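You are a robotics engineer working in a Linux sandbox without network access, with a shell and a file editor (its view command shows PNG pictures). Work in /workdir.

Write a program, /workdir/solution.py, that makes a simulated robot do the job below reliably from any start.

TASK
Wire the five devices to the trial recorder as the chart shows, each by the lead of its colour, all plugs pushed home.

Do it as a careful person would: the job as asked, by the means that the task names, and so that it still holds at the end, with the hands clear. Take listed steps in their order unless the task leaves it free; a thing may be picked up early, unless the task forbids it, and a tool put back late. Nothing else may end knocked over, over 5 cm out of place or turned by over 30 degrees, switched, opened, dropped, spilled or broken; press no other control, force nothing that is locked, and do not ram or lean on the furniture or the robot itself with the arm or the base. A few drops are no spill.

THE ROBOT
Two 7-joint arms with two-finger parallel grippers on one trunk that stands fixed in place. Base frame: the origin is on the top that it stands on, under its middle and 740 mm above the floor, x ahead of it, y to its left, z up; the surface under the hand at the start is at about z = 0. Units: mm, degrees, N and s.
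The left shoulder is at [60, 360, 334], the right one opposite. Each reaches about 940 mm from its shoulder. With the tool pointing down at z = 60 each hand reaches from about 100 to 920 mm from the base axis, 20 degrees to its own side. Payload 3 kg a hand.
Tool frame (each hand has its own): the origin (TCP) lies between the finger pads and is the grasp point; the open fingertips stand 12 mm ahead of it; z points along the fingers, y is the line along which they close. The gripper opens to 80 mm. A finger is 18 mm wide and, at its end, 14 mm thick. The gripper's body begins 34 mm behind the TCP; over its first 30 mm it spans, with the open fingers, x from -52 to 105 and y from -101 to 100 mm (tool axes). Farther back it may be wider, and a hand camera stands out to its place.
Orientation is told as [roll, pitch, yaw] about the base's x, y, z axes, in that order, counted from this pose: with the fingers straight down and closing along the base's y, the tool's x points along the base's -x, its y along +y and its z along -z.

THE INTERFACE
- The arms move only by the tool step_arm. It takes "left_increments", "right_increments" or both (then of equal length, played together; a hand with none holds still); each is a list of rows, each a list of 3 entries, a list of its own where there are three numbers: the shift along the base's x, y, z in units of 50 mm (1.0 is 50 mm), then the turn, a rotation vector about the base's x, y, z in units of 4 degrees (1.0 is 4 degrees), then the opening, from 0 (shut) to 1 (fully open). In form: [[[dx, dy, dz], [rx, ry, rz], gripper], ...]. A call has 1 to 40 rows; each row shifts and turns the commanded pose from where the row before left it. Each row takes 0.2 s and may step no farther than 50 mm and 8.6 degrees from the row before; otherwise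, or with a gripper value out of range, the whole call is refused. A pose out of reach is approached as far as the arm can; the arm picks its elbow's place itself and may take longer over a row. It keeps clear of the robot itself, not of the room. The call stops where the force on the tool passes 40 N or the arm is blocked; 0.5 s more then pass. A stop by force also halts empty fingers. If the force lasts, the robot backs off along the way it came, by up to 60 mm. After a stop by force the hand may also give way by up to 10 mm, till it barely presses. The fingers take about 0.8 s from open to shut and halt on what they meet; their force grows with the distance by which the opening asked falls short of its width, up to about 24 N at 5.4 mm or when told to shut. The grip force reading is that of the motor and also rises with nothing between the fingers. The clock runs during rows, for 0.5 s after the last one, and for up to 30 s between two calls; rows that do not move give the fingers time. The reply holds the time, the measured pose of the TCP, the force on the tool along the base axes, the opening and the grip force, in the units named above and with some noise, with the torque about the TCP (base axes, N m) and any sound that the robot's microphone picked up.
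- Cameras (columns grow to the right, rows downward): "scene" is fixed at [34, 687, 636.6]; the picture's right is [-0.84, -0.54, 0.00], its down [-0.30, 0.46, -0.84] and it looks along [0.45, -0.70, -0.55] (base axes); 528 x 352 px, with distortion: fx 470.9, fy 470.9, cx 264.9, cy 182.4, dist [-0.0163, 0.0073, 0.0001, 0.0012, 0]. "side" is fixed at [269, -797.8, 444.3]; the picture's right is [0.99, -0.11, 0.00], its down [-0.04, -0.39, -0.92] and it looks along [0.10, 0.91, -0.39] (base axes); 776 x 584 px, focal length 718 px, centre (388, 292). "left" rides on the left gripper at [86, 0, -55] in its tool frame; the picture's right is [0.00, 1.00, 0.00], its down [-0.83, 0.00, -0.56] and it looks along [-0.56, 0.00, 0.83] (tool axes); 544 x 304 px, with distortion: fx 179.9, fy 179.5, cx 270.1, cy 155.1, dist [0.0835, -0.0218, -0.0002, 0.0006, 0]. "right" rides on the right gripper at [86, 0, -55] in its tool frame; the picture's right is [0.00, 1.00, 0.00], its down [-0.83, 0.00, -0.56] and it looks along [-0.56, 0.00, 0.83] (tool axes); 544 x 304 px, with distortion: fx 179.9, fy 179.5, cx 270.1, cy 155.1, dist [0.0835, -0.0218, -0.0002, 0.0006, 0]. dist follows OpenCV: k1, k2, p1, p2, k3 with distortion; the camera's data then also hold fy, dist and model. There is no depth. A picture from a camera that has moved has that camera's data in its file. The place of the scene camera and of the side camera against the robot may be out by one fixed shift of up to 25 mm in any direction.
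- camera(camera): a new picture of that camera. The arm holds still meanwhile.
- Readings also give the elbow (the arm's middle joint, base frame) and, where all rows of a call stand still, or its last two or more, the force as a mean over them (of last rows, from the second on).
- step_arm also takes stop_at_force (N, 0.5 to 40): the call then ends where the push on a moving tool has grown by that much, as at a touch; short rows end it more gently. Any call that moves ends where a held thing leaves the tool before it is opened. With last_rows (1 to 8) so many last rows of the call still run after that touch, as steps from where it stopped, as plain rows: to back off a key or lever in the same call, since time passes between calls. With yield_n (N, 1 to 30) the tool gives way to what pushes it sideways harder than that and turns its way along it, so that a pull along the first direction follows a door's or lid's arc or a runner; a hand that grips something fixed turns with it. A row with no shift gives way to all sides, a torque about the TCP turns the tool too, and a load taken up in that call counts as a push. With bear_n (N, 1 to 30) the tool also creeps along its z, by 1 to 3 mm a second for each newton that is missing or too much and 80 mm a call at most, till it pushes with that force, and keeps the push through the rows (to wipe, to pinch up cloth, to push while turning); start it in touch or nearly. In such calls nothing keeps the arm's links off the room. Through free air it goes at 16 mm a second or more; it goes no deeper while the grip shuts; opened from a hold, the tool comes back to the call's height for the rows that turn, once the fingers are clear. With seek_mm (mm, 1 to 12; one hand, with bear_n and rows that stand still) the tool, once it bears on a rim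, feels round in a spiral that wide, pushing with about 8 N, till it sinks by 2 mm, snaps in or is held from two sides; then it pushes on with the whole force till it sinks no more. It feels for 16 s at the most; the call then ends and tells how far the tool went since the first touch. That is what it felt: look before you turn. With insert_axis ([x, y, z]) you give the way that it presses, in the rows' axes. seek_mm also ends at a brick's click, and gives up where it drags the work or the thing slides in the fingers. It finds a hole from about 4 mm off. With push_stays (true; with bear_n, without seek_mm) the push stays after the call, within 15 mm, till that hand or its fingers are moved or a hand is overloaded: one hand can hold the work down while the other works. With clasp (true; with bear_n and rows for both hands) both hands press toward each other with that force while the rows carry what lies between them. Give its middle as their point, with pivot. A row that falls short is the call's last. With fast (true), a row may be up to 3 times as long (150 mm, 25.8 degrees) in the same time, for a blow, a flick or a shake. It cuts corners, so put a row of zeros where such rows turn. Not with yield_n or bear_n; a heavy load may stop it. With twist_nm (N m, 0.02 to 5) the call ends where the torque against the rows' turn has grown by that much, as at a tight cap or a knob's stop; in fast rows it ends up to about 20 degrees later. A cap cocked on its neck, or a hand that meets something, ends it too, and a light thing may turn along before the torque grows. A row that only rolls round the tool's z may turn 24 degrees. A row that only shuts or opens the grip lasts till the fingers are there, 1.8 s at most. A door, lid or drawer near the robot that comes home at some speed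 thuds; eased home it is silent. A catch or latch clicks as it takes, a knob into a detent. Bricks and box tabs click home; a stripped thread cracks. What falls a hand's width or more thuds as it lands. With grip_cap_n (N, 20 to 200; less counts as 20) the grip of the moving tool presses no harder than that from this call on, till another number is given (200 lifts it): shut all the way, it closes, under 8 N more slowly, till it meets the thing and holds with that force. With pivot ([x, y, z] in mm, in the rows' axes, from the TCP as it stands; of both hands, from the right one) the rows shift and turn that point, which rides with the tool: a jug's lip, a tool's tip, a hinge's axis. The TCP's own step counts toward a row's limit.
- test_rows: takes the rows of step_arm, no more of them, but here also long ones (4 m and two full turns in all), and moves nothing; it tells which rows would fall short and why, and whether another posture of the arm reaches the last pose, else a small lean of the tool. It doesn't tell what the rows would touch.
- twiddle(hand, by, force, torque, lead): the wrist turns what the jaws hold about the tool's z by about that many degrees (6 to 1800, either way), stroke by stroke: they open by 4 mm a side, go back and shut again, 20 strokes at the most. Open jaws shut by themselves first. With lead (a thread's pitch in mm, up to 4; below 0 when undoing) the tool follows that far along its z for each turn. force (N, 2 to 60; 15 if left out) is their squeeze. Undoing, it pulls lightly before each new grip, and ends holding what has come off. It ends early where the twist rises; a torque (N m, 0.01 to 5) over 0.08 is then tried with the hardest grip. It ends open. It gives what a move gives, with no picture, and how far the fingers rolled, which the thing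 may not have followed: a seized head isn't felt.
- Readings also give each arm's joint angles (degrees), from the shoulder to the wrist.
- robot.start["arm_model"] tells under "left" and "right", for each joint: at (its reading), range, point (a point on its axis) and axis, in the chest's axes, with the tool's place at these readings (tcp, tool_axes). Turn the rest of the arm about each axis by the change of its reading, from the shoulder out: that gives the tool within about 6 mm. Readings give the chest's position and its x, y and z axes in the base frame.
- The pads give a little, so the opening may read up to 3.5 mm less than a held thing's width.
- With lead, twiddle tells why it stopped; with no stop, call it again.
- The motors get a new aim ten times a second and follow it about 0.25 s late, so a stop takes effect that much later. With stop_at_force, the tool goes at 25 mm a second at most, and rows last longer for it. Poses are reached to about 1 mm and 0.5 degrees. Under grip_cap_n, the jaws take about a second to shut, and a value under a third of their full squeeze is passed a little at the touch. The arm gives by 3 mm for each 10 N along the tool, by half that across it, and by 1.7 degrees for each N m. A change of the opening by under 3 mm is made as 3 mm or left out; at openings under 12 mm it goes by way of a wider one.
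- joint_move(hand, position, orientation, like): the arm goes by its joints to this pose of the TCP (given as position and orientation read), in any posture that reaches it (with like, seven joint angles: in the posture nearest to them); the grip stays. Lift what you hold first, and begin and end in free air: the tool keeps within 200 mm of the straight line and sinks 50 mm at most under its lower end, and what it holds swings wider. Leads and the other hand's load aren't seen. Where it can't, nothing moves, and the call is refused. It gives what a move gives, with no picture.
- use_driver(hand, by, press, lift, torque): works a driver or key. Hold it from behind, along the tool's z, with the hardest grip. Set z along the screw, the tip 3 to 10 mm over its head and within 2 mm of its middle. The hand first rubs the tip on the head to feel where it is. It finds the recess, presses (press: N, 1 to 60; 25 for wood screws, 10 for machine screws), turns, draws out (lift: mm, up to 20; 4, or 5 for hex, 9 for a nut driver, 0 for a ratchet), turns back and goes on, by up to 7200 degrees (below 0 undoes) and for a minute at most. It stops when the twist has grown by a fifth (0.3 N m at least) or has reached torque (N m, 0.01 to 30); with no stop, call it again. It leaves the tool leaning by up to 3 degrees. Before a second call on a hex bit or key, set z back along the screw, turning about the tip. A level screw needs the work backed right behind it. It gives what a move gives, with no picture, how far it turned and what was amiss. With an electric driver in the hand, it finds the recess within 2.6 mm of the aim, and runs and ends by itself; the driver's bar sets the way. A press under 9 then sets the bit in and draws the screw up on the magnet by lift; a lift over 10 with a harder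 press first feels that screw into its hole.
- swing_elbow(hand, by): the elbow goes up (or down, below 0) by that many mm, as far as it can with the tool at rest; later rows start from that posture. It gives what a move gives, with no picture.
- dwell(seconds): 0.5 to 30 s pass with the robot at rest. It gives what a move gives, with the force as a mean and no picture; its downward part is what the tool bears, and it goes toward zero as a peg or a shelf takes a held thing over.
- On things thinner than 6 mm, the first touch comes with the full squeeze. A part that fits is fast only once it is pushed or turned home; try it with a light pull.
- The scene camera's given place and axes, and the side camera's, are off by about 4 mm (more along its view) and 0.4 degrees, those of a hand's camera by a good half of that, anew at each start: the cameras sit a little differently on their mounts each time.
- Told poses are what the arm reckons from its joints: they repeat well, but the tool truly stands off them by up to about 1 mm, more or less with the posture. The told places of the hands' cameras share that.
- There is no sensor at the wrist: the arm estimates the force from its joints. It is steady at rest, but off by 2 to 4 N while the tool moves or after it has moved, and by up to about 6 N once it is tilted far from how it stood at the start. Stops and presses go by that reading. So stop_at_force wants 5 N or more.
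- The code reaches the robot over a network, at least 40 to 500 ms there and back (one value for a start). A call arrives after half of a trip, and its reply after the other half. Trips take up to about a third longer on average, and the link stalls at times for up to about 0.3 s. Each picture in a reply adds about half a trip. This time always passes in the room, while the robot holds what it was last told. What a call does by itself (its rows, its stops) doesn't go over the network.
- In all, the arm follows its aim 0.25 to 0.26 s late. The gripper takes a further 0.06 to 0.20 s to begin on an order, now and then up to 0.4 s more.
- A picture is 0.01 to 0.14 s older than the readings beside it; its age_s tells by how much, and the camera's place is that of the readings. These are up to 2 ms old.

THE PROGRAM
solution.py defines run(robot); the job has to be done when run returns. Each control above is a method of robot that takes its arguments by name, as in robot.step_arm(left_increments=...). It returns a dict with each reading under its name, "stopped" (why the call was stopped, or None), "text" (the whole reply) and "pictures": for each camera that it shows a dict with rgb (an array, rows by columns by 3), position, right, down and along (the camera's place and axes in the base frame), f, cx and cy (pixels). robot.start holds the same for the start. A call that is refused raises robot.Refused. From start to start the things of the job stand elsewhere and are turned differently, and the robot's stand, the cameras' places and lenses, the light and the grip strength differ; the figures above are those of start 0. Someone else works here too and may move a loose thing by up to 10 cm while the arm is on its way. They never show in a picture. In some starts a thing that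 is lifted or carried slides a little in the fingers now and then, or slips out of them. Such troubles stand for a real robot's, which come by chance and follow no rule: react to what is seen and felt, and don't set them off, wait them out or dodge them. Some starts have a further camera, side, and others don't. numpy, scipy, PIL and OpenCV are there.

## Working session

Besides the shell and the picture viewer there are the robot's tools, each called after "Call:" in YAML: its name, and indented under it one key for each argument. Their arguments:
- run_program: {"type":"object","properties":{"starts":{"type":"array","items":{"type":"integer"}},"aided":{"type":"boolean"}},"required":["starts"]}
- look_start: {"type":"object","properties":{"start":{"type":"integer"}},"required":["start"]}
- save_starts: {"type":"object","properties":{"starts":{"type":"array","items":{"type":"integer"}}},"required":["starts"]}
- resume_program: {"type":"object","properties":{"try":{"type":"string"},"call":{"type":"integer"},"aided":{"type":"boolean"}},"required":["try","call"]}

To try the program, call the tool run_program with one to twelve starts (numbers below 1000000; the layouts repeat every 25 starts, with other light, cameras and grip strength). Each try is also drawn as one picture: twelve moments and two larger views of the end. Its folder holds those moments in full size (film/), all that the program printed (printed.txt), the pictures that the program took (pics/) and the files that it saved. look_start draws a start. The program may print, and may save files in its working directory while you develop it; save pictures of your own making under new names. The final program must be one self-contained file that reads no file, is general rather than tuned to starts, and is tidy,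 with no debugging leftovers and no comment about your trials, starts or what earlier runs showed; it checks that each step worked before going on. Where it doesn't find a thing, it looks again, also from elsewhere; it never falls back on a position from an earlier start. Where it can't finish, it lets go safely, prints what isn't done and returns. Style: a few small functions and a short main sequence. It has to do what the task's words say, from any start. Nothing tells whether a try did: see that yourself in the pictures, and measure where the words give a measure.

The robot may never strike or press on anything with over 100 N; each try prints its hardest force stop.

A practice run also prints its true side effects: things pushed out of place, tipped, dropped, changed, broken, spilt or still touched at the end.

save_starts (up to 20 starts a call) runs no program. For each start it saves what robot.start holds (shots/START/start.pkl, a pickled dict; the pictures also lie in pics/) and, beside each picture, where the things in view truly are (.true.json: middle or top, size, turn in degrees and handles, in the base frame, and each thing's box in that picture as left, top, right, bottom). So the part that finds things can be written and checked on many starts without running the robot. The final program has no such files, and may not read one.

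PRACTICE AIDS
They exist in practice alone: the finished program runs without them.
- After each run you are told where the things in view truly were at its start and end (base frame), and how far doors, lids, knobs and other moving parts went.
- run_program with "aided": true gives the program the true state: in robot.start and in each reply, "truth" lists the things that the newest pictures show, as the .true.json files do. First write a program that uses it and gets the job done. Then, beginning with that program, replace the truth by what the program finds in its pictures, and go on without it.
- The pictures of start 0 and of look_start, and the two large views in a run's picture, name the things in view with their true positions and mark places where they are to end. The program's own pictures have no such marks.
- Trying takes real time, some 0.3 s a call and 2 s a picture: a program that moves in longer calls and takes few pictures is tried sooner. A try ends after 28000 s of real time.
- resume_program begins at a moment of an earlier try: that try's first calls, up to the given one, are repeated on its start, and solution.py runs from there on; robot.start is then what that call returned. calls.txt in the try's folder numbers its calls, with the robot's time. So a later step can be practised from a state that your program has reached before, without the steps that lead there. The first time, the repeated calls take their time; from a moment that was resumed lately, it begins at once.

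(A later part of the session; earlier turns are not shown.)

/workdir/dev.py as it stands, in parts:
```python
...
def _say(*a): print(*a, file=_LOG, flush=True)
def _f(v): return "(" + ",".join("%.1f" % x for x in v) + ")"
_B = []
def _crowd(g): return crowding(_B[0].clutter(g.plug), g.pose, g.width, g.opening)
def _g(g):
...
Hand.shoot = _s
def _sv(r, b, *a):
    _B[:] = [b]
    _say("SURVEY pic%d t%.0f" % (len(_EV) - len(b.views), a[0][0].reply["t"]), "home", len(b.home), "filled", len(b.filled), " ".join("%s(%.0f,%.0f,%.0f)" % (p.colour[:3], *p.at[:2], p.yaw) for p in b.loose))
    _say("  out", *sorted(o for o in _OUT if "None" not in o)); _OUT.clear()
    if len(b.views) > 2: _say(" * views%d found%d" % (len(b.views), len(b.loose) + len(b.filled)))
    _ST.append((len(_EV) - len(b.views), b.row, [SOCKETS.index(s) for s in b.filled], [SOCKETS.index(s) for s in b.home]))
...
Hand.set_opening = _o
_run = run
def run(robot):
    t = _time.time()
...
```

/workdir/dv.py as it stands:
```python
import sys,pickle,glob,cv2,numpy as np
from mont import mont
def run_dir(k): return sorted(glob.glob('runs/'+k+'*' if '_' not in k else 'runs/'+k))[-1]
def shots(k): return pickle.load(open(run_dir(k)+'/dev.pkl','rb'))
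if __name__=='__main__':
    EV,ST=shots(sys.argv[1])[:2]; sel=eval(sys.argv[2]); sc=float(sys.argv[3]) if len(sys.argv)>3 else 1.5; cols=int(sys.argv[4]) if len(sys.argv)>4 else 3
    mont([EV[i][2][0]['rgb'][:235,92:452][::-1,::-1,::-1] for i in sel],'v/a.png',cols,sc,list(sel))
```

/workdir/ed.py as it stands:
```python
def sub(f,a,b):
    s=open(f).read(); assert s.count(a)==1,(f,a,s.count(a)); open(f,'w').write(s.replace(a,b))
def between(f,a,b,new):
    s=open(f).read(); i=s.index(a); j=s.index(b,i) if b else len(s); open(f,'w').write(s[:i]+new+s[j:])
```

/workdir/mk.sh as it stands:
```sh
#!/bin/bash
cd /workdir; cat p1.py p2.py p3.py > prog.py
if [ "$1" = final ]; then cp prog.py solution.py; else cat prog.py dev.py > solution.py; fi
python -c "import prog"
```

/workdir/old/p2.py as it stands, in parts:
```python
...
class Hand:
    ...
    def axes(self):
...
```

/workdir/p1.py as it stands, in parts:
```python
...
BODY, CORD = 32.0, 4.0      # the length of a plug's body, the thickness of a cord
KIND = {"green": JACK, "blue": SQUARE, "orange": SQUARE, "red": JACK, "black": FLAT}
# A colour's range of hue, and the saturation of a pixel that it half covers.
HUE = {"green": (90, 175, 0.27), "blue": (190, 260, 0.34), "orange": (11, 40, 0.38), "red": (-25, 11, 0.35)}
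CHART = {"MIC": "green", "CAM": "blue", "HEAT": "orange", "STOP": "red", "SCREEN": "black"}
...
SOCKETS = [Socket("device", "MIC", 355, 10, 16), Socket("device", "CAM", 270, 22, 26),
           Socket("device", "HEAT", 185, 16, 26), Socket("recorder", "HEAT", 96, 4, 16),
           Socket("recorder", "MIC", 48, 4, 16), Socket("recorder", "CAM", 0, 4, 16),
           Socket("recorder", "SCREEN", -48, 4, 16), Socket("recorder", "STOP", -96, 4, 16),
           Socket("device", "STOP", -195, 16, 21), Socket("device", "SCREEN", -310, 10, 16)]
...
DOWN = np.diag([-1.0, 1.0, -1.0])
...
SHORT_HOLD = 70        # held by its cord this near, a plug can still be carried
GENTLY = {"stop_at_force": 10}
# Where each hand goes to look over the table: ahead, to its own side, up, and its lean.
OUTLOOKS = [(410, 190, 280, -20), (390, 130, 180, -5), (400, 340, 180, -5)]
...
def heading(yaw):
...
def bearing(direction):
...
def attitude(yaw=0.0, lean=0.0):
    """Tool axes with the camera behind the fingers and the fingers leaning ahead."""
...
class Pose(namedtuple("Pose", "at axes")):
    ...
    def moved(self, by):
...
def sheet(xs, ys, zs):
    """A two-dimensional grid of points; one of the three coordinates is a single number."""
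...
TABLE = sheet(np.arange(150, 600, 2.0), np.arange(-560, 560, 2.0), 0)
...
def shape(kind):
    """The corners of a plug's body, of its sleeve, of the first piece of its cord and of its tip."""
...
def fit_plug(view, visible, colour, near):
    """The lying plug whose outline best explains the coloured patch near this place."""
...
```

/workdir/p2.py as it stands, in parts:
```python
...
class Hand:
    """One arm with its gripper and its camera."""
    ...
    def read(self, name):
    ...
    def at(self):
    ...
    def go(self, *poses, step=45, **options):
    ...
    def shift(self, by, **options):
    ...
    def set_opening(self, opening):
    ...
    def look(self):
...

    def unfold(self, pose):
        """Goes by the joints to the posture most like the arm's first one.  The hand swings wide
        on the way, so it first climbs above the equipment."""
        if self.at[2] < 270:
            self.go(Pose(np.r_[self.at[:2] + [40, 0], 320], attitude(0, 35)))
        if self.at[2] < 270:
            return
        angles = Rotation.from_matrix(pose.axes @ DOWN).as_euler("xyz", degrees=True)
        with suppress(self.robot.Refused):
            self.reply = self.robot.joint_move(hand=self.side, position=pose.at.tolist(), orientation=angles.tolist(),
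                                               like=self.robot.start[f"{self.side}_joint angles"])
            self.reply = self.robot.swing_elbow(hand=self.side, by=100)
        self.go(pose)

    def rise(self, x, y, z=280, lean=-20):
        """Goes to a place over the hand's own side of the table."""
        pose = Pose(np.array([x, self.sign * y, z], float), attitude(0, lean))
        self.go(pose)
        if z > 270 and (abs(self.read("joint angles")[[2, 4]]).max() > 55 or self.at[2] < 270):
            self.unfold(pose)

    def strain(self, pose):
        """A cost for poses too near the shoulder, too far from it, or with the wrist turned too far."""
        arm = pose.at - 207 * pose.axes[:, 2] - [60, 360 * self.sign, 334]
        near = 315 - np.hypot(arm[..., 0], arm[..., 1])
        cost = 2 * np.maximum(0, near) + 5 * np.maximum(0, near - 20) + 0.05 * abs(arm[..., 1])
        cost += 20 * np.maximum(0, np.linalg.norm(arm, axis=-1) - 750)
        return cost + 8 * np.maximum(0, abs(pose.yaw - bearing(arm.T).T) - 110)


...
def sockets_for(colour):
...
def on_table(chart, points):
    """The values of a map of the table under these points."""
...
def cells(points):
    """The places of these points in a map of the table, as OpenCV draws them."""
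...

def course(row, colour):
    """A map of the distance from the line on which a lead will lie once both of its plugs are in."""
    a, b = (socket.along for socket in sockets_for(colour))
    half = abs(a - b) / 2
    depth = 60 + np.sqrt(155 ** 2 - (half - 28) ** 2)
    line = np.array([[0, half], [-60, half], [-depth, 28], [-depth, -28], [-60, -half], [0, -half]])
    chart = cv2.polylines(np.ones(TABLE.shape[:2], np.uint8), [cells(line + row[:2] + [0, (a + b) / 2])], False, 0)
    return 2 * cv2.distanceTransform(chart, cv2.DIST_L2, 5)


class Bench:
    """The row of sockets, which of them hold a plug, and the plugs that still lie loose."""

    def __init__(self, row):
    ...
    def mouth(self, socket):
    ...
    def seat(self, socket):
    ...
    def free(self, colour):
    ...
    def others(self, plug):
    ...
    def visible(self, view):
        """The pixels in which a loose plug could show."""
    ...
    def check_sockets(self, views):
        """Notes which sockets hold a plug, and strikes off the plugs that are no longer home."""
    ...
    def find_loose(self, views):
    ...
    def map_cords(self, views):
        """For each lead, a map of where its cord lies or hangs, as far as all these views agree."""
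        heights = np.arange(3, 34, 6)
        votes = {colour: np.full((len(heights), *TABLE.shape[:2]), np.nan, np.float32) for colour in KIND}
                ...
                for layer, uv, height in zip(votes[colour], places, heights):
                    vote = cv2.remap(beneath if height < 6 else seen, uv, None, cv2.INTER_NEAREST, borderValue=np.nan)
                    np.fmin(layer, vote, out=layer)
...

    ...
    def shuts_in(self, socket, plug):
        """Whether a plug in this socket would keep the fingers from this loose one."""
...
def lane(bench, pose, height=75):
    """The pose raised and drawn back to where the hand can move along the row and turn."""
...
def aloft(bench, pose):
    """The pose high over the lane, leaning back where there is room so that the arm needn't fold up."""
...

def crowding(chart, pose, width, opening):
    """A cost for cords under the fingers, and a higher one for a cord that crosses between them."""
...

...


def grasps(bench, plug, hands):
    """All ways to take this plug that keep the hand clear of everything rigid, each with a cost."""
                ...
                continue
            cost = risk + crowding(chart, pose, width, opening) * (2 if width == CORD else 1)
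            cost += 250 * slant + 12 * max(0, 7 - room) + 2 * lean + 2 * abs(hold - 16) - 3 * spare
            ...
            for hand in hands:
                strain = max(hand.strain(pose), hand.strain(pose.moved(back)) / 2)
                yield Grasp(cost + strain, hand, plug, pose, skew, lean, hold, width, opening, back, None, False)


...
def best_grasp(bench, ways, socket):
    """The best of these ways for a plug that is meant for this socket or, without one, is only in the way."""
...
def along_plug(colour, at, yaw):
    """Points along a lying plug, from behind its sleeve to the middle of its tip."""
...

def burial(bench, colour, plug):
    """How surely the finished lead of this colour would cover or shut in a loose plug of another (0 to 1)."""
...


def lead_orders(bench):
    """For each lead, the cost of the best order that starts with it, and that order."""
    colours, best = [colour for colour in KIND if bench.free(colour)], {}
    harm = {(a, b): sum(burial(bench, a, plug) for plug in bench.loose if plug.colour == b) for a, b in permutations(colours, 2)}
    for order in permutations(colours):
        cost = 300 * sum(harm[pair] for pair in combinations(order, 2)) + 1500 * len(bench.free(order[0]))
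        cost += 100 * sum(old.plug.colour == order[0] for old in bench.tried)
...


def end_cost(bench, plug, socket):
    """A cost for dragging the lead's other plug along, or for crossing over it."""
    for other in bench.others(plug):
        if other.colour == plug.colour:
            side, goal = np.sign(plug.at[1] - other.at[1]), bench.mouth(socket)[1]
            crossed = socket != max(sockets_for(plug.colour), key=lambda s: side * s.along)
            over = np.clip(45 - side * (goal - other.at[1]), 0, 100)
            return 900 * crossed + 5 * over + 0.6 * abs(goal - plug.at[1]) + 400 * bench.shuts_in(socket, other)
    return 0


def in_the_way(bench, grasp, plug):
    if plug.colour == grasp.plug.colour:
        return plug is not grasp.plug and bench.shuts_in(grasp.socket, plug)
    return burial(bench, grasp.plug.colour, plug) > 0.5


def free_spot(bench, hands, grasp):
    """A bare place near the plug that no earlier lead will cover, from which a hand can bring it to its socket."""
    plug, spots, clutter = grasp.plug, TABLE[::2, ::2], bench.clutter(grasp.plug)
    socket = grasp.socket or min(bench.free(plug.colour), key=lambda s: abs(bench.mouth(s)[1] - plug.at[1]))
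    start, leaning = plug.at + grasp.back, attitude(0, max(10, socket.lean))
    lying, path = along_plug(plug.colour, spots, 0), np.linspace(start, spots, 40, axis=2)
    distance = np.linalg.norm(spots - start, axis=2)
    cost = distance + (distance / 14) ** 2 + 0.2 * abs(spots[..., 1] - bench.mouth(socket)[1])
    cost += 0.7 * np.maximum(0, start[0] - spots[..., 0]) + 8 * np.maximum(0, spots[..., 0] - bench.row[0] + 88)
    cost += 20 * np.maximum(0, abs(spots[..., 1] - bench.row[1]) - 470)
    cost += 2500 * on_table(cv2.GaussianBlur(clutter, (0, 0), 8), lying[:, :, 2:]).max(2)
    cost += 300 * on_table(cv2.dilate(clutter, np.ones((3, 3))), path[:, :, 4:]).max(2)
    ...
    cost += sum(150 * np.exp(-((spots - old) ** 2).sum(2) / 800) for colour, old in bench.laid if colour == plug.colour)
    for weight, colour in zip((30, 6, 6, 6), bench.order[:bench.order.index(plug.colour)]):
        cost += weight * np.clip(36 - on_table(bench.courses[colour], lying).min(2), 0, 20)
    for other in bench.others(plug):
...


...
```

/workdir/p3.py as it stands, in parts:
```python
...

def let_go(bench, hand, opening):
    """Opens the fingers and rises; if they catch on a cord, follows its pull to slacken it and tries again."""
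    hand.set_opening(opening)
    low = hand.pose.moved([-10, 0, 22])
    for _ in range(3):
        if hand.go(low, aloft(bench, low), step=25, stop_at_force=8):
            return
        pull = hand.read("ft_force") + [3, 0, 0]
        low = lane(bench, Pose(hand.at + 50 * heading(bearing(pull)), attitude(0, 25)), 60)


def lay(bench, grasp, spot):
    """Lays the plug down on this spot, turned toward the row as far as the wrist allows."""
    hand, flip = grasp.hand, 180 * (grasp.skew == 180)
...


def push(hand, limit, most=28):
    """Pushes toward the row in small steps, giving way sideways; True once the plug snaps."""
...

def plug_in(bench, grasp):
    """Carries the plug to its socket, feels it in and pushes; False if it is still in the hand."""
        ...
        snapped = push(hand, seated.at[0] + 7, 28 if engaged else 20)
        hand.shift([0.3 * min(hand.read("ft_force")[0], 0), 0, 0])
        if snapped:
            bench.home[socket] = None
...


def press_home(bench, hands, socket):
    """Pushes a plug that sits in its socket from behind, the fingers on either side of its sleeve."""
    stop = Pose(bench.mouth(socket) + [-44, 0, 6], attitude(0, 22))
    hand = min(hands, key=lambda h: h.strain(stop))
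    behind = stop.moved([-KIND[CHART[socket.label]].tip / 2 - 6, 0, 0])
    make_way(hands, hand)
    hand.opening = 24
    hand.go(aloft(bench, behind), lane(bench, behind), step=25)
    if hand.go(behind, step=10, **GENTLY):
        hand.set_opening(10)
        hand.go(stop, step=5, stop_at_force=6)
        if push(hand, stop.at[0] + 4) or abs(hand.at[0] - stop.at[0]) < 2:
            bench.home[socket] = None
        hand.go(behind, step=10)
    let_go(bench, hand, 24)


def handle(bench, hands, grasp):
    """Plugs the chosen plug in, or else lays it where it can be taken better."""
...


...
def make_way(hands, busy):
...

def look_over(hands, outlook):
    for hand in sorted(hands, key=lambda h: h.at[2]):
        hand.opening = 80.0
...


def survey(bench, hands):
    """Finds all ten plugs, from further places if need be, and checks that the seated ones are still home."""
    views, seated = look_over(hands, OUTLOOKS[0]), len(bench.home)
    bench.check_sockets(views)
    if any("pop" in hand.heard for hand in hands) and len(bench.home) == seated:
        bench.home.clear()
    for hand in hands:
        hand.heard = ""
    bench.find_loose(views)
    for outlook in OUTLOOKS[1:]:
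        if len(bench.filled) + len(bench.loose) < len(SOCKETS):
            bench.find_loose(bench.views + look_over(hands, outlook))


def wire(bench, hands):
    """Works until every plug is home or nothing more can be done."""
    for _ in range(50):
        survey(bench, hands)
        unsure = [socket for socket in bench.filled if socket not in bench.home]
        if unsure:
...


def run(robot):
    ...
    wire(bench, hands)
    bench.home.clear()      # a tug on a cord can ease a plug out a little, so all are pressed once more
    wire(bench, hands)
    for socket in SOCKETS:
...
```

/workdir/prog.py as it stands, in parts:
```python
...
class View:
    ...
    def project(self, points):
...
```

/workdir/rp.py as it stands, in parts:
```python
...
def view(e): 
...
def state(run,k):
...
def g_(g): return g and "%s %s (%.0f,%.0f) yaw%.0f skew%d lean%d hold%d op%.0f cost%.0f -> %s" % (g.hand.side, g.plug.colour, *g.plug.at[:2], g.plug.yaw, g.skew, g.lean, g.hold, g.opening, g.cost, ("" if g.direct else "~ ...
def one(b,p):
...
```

```bash
cd /workdir && cat > e1.py <<'EOF'
from ed import *
between('p2.py','    def unfold(self, pose):','    def strain(self, pose):','''    def unfold(self, pose):
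        """Goes by the joints to the posture most like the arm's first one.  The hand swings wide on the way."""
        angles = Rotation.from_matrix(pose.axes @ DOWN).as_euler("xyz", degrees=True)
        with suppress(self.robot.Refused):
            self.reply = self.robot.joint_move(hand=self.side, position=pose.at.tolist(), orientation=angles.tolist(),
                                               like=self.robot.start[f"{self.side}_joint angles"])
            self.reply = self.robot.swing_elbow(hand=self.side, by=100)
        self.go(pose)

    def rise(self, x, y, z=280, lean=-20):
        """Goes to a place over the hand's own side of the table and tells whether it got there."""
        pose = Pose(np.array([x, self.sign * y, z], float), attitude(0, lean))
        if self.go(pose) and z > ALL_CLEAR:
            if self.at[2] < ALL_CLEAR:      # an arm that is folded up has to reach out first
                self.go(Pose(np.r_[400, self.at[1:]], self.pose.axes), pose)
            if self.at[2] < ALL_CLEAR:      # a wrist that has turned over rises only leaning ahead
                self.go(Pose(np.r_[self.at[:2] + [30, 0], ALL_CLEAR + 50], attitude(0, 35)))
            if self.at[2] > ALL_CLEAR and abs(self.read("joint angles")[[2, 4]]).max() > 55:
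                self.unfold(pose)
        return np.linalg.norm(self.at - pose.at) < 20

''')
sub('p1.py','GENTLY = ','ALL_CLEAR = 270        # from this height on the hand can swing without meeting the equipment\nGENTLY = ')
sub('p2.py','strain = max(hand.strain(pose), hand.strain(pose.moved(back)) / 2)','strain = max(hand.strain(pose), hand.strain(pose.moved(back)))')
sub('p2.py','heights = np.arange(3, 34, 6)','heights = np.arange(3, 34, 3)')
sub('p2.py','beneath if height < 6 else seen','beneath if height < 5 else seen')
between('p2.py','def crowding(','def grasps(','''def crowding(chart, pose, opening):
    """A cost for cords under the fingers, and a higher one for a cord that they would take in between them."""
    def strip(across):
        return on_table(chart, sheet(np.linspace(-12, 12, 13), np.r_[across, -across], 10) @ pose.axes.T + pose.at)

    under, between = strip(opening / 2 + np.arange(15)).mean(), strip(np.linspace(0, opening / 2, 16)).max(1).mean()
    return 300 * np.tanh(under / 0.15) + 600 * np.clip(3 * between - 0.3, 0, 1)


''')
sub('p2.py','crowding(chart, pose, width, opening) * (2','crowding(chart, pose, opening) * (2')
sub('dev.py','g.pose, g.width, g.opening)','g.pose, g.opening)')
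# signed courses
between('p2.py','def course(row, colour):','class Bench:','''def course(row, colour):
    """A map of the distance from the line on which a lead will lie once both of its plugs are in;
    it is negative between that line and the row."""
    a, b = (socket.along for socket in sockets_for(colour))
    half = abs(a - b) / 2
    depth = 60 + np.sqrt(155 ** 2 - (half - 28) ** 2)
    line = np.array([[0, half], [-60, half], [-depth, 28], [-depth, -28], [-60, -half], [0, -half]])
    line, blank = [cells(line + row[:2] + [0, (a + b) / 2])], np.ones(TABLE.shape[:2], np.uint8)
    distance = 2 * cv2.distanceTransform(cv2.polylines(blank.copy(), line, False, 0), cv2.DIST_L2, 5)
    return np.where(cv2.fillPoly(blank, line, 0), distance, -distance)


''')
between('p2.py','def burial(','def lead_orders(','''def end_cost(bench, plug, socket):
    """A cost for dragging the lead's other plug along, or for crossing over it."""
    for other in bench.others(plug):
        if other.colour == plug.colour:
            side, goal = np.sign(plug.at[1] - other.at[1]), bench.mouth(socket)[1]
            crossed = socket != max(sockets_for(plug.colour), key=lambda s: side * s.along)
            over = np.clip(45 - side * (goal - other.at[1]), 0, 100)
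            return 900 * crossed + 5 * over + 0.6 * abs(goal - plug.at[1]) + 400 * bench.shuts_in(socket, other)
    return 0


def destination(bench, plug):
    return min(bench.free(plug.colour), key=lambda socket: end_cost(bench, plug, socket))


def burial(bench, colour, points, socket):
    """How surely the finished lead of this colour would cover a plug along these points (0 to 1).
    One that it only cuts off from its socket counts in part."""
    distance, goal = on_table(bench.courses[colour], points), on_table(bench.courses[colour], bench.seat(socket)[None])
    return np.maximum(np.clip((34 - abs(distance).min(-1)) / 18, 0, 1), 0.4 * (distance.max(-1) < 0) * (goal[0] > 0))


def harm(bench, colour, plug):
    shut_in = any(bench.shuts_in(socket, plug) for socket in bench.free(colour))
    return max(shut_in, burial(bench, colour, along_plug(*plug[:3]), destination(bench, plug)))


''')
s=open('p2.py').read(); i=s.rindex('def end_cost('); j=s.index('def in_the_way('); open('p2.py','w').write(s[:i]+s[j:])
sub('p2.py','''    harm = {(a, b): sum(burial(bench, a, plug) for''','''    harms = {(a, b): sum(harm(bench, a, plug) for''')
sub('p2.py','sum(harm[pair] for','sum(harms[pair] for')
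sub('p2.py','return burial(bench, grasp.plug.colour, plug) > 0.5','return harm(bench, grasp.plug.colour, plug) > 0.55')
sub('p2.py','socket = grasp.socket or min(bench.free(plug.colour), key=lambda s: abs(bench.mouth(s)[1] - plug.at[1]))','socket = grasp.socket or destination(bench, plug)')
sub('p2.py','''zip((30, 6, 6, 6), bench.order[:bench.order.index(plug.colour)]):
        cost += weight * np.clip(36 - on_table(bench.courses[colour], lying).min(2), 0, 20)''','''zip((600, 150, 150, 150), bench.order[:bench.order.index(plug.colour)]):
        cost += weight * burial(bench, colour, lying, socket)''')
between('p3.py','def let_go(','def lay(','''def let_go(bench, hand, opening):
    """Opens the fingers and rises.  If a cord hangs on them, gives it slack and sweeps along the row to shed it."""
    hand.set_opening(opening)
    low = hand.pose.moved([-10, 0, 22])
    for sweep in (0, 130, -260, 0):
        if hand.go(low, aloft(bench, low), step=25, stop_at_force=8):
            return
        hand.opening = 60.0
        slack = 50 * heading(bearing(hand.read("ft_force") + [3, 0, 0])) + [0, sweep, 0]
        low = lane(bench, Pose(hand.at + slack, attitude(0, 15)), 55)


''')
sub('p3.py','''def plug_in(bench, grasp):''','''def ease_off(hand):
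    """Takes the load off the arm, which has given way to it."""
    hand.shift([0.3 * min(hand.read("ft_force")[0], 0), 0, 0])


def plug_in(bench, grasp):''')
sub('p3.py','''        hand.shift([0.3 * min(hand.read("ft_force")[0], 0), 0, 0])
        if snapped:''','''        ease_off(hand)
        if snapped:''')
between('p3.py','def press_home(','def handle(','''def press_home(bench, hands, socket):
    """Pushes a plug that sits in its socket from behind, the fingers on either side of its sleeve."""
    kind, stop = KIND[CHART[socket.label]], Pose(bench.mouth(socket) + [-44, 0, 6], attitude(0, 22))
    hand, behind = min(hands, key=lambda h: h.strain(stop)), stop.moved([-kind.tip / 2 - 6, 0, 0])
    make_way(hands, hand)
    hand.opening = 24.0
    hand.go(aloft(bench, behind), lane(bench, behind), step=25)
    looked = bench.home.pop(socket, None)
    if hand.go(behind, step=10, **GENTLY):
        hand.set_opening(10)
        hand.go(stop, step=5, stop_at_force=6)
        if push(hand, stop.at[0] + 4, 14 if kind.round else 28) or hand.at[0] > stop.at[0] - 2:
            bench.home[socket] = looked
        ease_off(hand)
    let_go(bench, hand, 24)


''')
between('p3.py','def look_over(','def survey(','''def look_over(bench, hands, outlook):
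    """A view from each hand that gets to this outlook."""
    views = []
    for hand in sorted(hands, key=lambda h: h.at[2]):
        hand.opening = 80.0
        if not hand.rise(*outlook):
            let_go(bench, hand, 80)
            hand.rise(*OUTLOOKS[0])
    return [hand.look() for hand in hands if hand.at[2] > outlook[2] - 20]


''')
sub('p3.py','''    views = []
    for hand in sorted''','''    for hand in sorted''')
between('p3.py','def survey(','def wire(','''def survey(bench, hands):
    """Finds all ten plugs, from further places if need be, and checks that the seated ones are still
    home.  False if the table could not be seen."""
    views, seated = look_over(bench, hands, OUTLOOKS[0]), len(bench.home)
    if len(views) < len(hands):
        return False
    bench.check_sockets(views)
    if any("pop" in hand.heard for hand in hands) and len(bench.home) == seated:
        bench.home.clear()
    for hand in hands:
        hand.heard = ""
    bench.find_loose(views)
    for outlook in OUTLOOKS[1:]:
        if len(bench.filled) + len(bench.loose) < len(SOCKETS):
            bench.find_loose(bench.views + look_over(bench, hands, outlook))
    return True


''')
sub('p3.py','''        survey(bench, hands)
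        unsure =''','''        if not survey(bench, hands):
            continue
        unsure =''')
sub('p3.py','''    bench.home.clear()      # a tug on a cord can ease a plug out a little, so all are pressed once more
''','''    for socket in bench.filled:     # a tug on a cord can ease a plug out a little, so all are pressed once more
        press_home(bench, hands, socket)
''')
sub('dev.py','''def _sv(r, b, *a):
''','''def _sv(r, b, *a):
    if not r: return _say(" * NOSURVEY", *[_f(h.at) for h in a[0]])
''')
sub('dev.py','''_run = run
''','''_rise = Hand.rise
def _r(self, *a):
    ok = _rise(self, *a); ok or _say(" * NORISE" + _f(self.at)); return ok
Hand.rise = _r
_run = run
''')
EOF
python e1.py; ./mk.sh; python rp.py 025_start33:37 025_start33:35 2>/dev/null; python t7.py 025_start26:8 025_start28:8 025_start46:8 025_start33:17 025_start30:20 025_start47:8 020_start0:8 020_start0:17
```

```text
025_start33:37 0.9239049284011264 left orange (430,59) yaw-62 skew12 lean27 hold21 op30 cost464 -> recHEAT back0
  CHOICE left orange (429,58) yaw-62 skew12 lean27 hold21 op37 cost3172 -> recHEAT back0 ('orange', 'blue')
025_start33:35 3.3s home {'rSCREEN': np.float64(-0.5), 'dSCREEN': np.float64(0.0), 'rMIC': np.float64(-1.5), 'dMIC': np.float64(0.5), 'rSTOP': np.float64(0.0), 'dSTOP': np.float64(-3.0)}
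    left blue (388,234) yaw35 skew12 lean10 hold26 op37 cost681 -> recCAM back0
    right blue (295,271) yaw48 skew0 lean10 hold26 op30 cost52 -> recCAM back0
    right orange (469,406) yaw48 skew0 lean6 hold144 op13 cost855 -> ~devHEAT back70
    left orange (429,58) yaw-62 skew12 lean27 hold21 op37 cost150 -> recHEAT back0
025_start26:8 4.4s right blue (327,272) yaw36 skew0 lean10 hold16 op30 cost512 -> ~aside back0 ['gre', 'bla', 'ora', 'blu', 'red'] [298. 256.]
025_start28:8 4.2s right blue (321,196) yaw17 skew0 lean10 hold11 op23 cost570 -> ~aside back0 ['gre', 'ora', 'bla', 'blu', 'red'] [302. 208.]
025_start46:8 4.6s left blue (418,359) yaw21 skew0 lean10 hold16 op30 cost482 -> ~aside back0 ['gre', 'bla', 'ora', 'blu', 'red'] [422. 272.]
025_start33:17 3.4s left orange (472,54) yaw-11 skew0 lean16 hold26 op30 cost528 -> ~aside back0 ['gre', 'ora', 'blu', 'red'] [430. 184.]
025_start30:20 3.5s right black (421,-243) yaw-20 skew0 lean10 hold16 op34 cost3450 -> devSCREEN back0 ['bla', 'blu', 'gre', 'ora'] 
025_start47:8 4.2s left blue (473,323) yaw21 skew0 lean27 hold26 op30 cost547 -> ~aside back0 ['gre', 'ora', 'bla', 'blu', 'red'] [422. 220.]
020_start0:8 4.4s right red (400,-251) yaw-35 skew0 lean10 hold16 op28 cost488 -> ~aside back0 ['bla', 'gre', 'blu', 'ora', 'red'] [ 446. -232.]
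020_start0:17 4.3s right red (400,-251) yaw-35 skew0 lean6 hold54 op17 cost580 -> ~aside back29 ['bla', 'gre', 'blu', 'ora', 'red'] 
```

View /workdir/v/a.png

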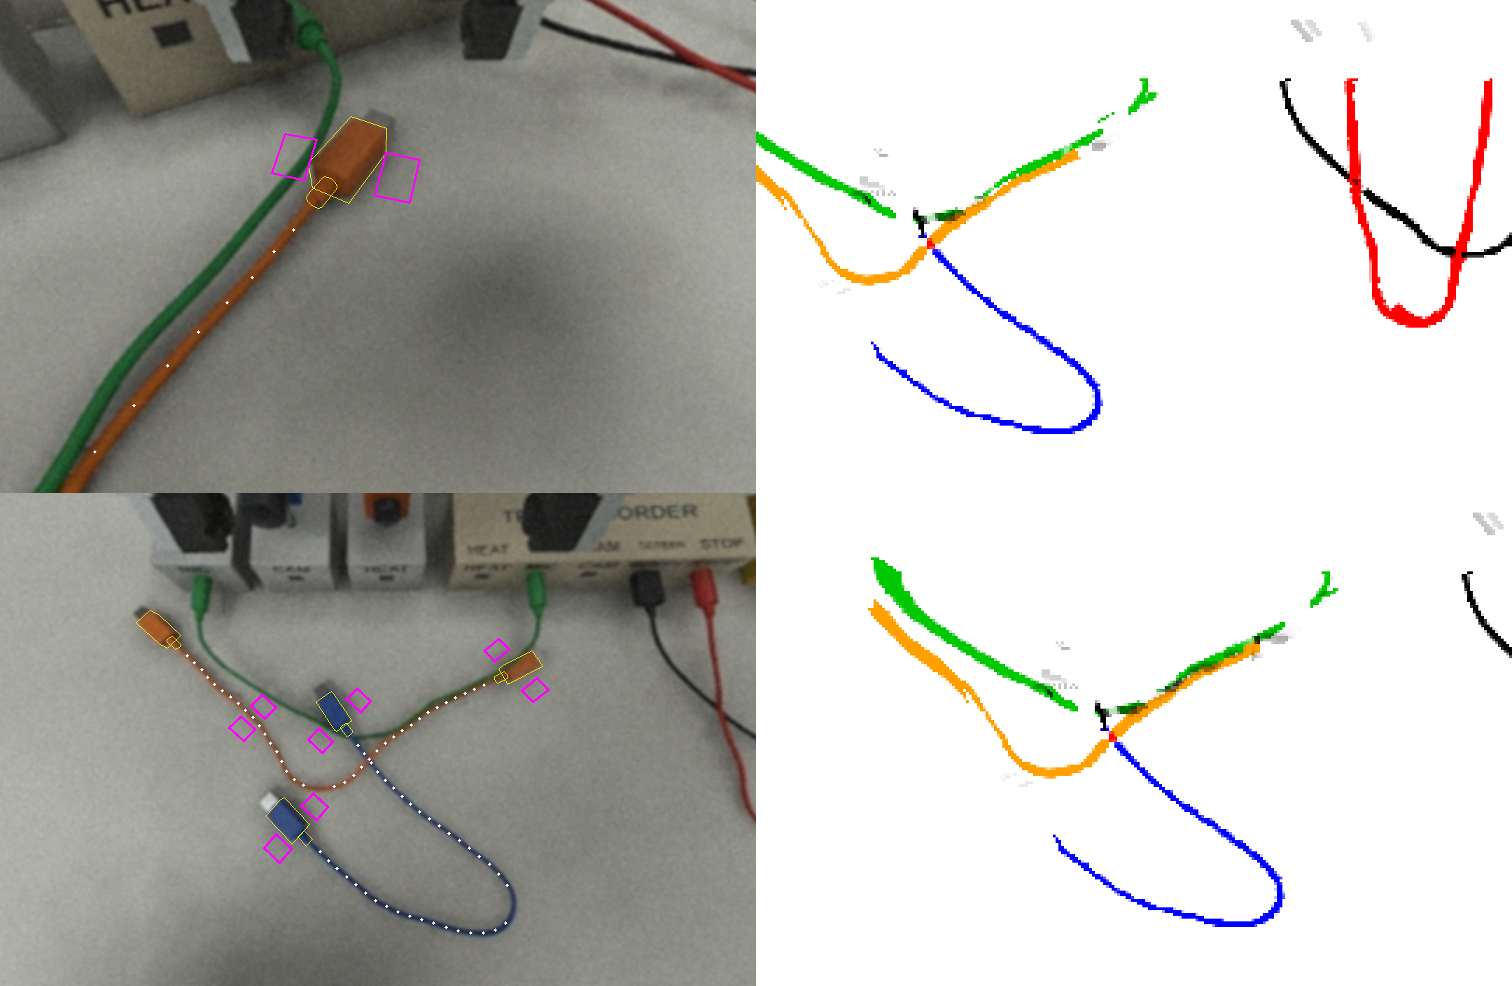

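```bash
cd /workdir && python - <<'EOF' 2>/dev/null
from rp import *
b,V,EV=state('025_start33',35)
v=[x for x in V if x.at[1]>0][0]
uv=v.project(np.array([430,58,10.])).round().astype(int); print(uv)
rgb=cv2.GaussianBlur(v.rgb.astype(np.float32),(0,0),.6); t=rgb[:196,130:410].reshape(-1,3); t=t[t.sum(1)>=np.median(t.sum(1))]
h,s,val=cv2.split(cv2.cvtColor(rgb/np.median(t,0),cv2.COLOR_RGB2HSV))
np.set_printoptions(linewidth=200)
sl=np.s_[uv[1]-3:uv[1]+10,uv[0]-7:uv[0]+10]
print(h[sl].astype(int)); print((100*s[sl]).astype(int))
EOF
```

```text
[204 152]
[[ 18  18  17  17  18  19  20  21  21  21  22  22  24  26  31  39  53]
 [ 18  19  20  20  20  20  21  22  22  22  24  26  30  35  41  49  64]
 [ 19  19  21  21  21  21  21  22  23  23  26  31  38  46  49  49  54]
 [ 19  20  21  21  21  22  22  23  24  27  32  39  47  51  46  40  38]
 [ 20  20  21  22  22  22  23  24  28  34  43  52  54  50  40  32  29]
 [ 20  21  21  22  22  23  25  28  34  46  59  65  57  43  33  31  27]
 [ 20  21  21  22  22  24  28  35  49  68  76  74  59  41  31  31  30]
 [ 19  21  22  23  24  28  34  48  70  83  83  74  59  45  46  44  36]
 [ 16  19  22  25  29  36  48  69  84  88  83  71  51  52  71  62  48]
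 [ 16  21  25  30  39  53  71  84  92  91  76  51  30  58  75  63  36]
 [ 20  27  36  46  62  79  89  84  76  49  37  33 296 152 100  77  54]
 [ 33  53  72  86  94 102  98  75  51  27  38  86 148 124 100  64  51]
 [100 104 114 118 113 110  99  64  90  80  71  83  92  76  56  31  47]]
[[14 20 27 38 47 56 62 65 66 67 68 67 67 67 64 57 46]
 [29 37 47 56 61 65 68 69 68 67 66 64 63 61 56 45 32]
 [47 55 60 64 66 68 70 70 68 66 64 60 58 55 46 34 22]
 [61 66 68 69 68 69 70 69 66 63 59 54 49 44 36 27 17]
 [67 70 70 70 69 71 71 67 61 56 51 45 36 30 25 19 12]
 [66 70 71 70 70 71 68 61 53 43 34 27 20 17 14 10  6]
 [60 68 71 70 69 67 61 53 40 28 19 13  9  9  7  4  3]
 [51 63 68 67 64 59 50 39 28 17 10  6  5  5  4  3  1]
 [38 54 61 61 56 48 35 23 16  9  5  3  2  3  3  2  1]
 [25 42 51 52 46 33 22 14  8  4  2  2  1  1  2  2  1]
 [15 27 36 37 31 22 13  8  3  1  1  0  0  0  2  2  1]
 [ 7 13 21 24 21 13  6  3  2  1  1  1  0  1  2  2  2]
 [ 6 14 18 18 13  7  2  1  1  1  0  1  0  1  0  1  1]]
```

```bash
cd /workdir && cat > e1.py <<'EOF'
from ed import *
sub('p1.py','"green": (90, 175, 0.27), "blue": (190, 260, 0.34)','"green": (50, 182, 0.27), "blue": (182, 260, 0.34)')
EOF
python e1.py; ./mk.sh; cat > t9.py <<'EOF'
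# regression: replay all aim pictures, compare with the logged choice
from rp import *
import re,glob
from multiprocessing import Pool
def job(d):
    out=[];n=0
    for l in open(d+'/dev.txt'):
        m=l.split()
        if l.startswith(' aim') and m[2]!='None' and int(m[9][4:])<=110:
            k=int(m[1][3:]); 
            try: b,V,EV=state(d[5:],k)
            except Exception as e: continue
            c=np.array(eval(m[4])); ps=[p for p in b.loose if p.colour==m[3]]
            if not ps: continue
            p=min(ps,key=lambda p:np.linalg.norm(p.at[:2]-c)); v=view(EV[k]); p=fit_plug(v,b.visible(v),p.colour,p.at); b.loose=b.others(p)+[p]; b.map_cords(V+[v])
            t=m[-1].lstrip('~'); s=None if t=='aside' else [s for s in SOCKETS if s.unit[:3]+s.label==t][0]
            g=best_grasp(b,list(grasps(b,p,[h for h in hands if h.side==m[2]])),s); n+=1
            if g is None or (g.width==CORD)!=(int(m[9][4:])>40) or g.direct==m[-1].startswith('~') or g.cost>float(m[12][4:])+250: out.append('%s:%d WAS %s NOW %s'%(d[-2:],k,' '.join(m[7:]),g_(g)))
    return n,out
if __name__=='__main__':
    with Pool(2) as P:
        r=P.map(job,sorted(glob.glob('runs/'+sys.argv[1])))
    print(sum(x[0] for x in r)); [print(l) for x in r for l in x[1]]
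EOF
time python t9.py '025_start*' 2>/dev/null
```

```text
169
26:31 WAS skew0 lean10 hold16 op34 c238 cost712 -> devSCREEN NOW right black (338,-112) yaw-45 skew0 lean10 hold26 op27 cost1084 -> devSCREEN back20
32:31 WAS skew0 lean10 hold26 op21 c17 cost272 -> devMIC NOW left green (310,140) yaw66 skew0 lean10 hold26 op21 cost669 -> devMIC back32
33:37 WAS skew28 lean10 hold16 op46 c40 cost166 -> recHEAT NOW left orange (430,59) yaw-62 skew28 lean10 hold16 op46 cost727 -> recHEAT back0
35:31 WAS skew-25 lean6 hold104 op31 c0 cost2826 -> ~recSCREEN NOW None
44:54 WAS skew0 lean10 hold26 op28 c191 cost286 -> devMIC NOW left green (442,244) yaw3 skew0 lean6 hold54 op17 cost595 -> ~devMIC back40
46:52 WAS skew0 lean6 hold54 op17 c53 cost1819 -> ~recCAM NOW right blue (412,247) yaw-34 skew0 lean6 hold54 op13 cost2090 -> ~recCAM back61
46:62 WAS skew25 lean6 hold74 op24 c244 cost3458 -> ~recMIC NOW None
48:28 WAS skew-12 lean10 hold26 op37 c122 cost242 -> recCAM NOW right blue (432,223) yaw-20 skew0 lean10 hold26 op30 cost711 -> recCAM back38
real	2m45.271s
user	4m54.348s
sys	0m23.939s
```

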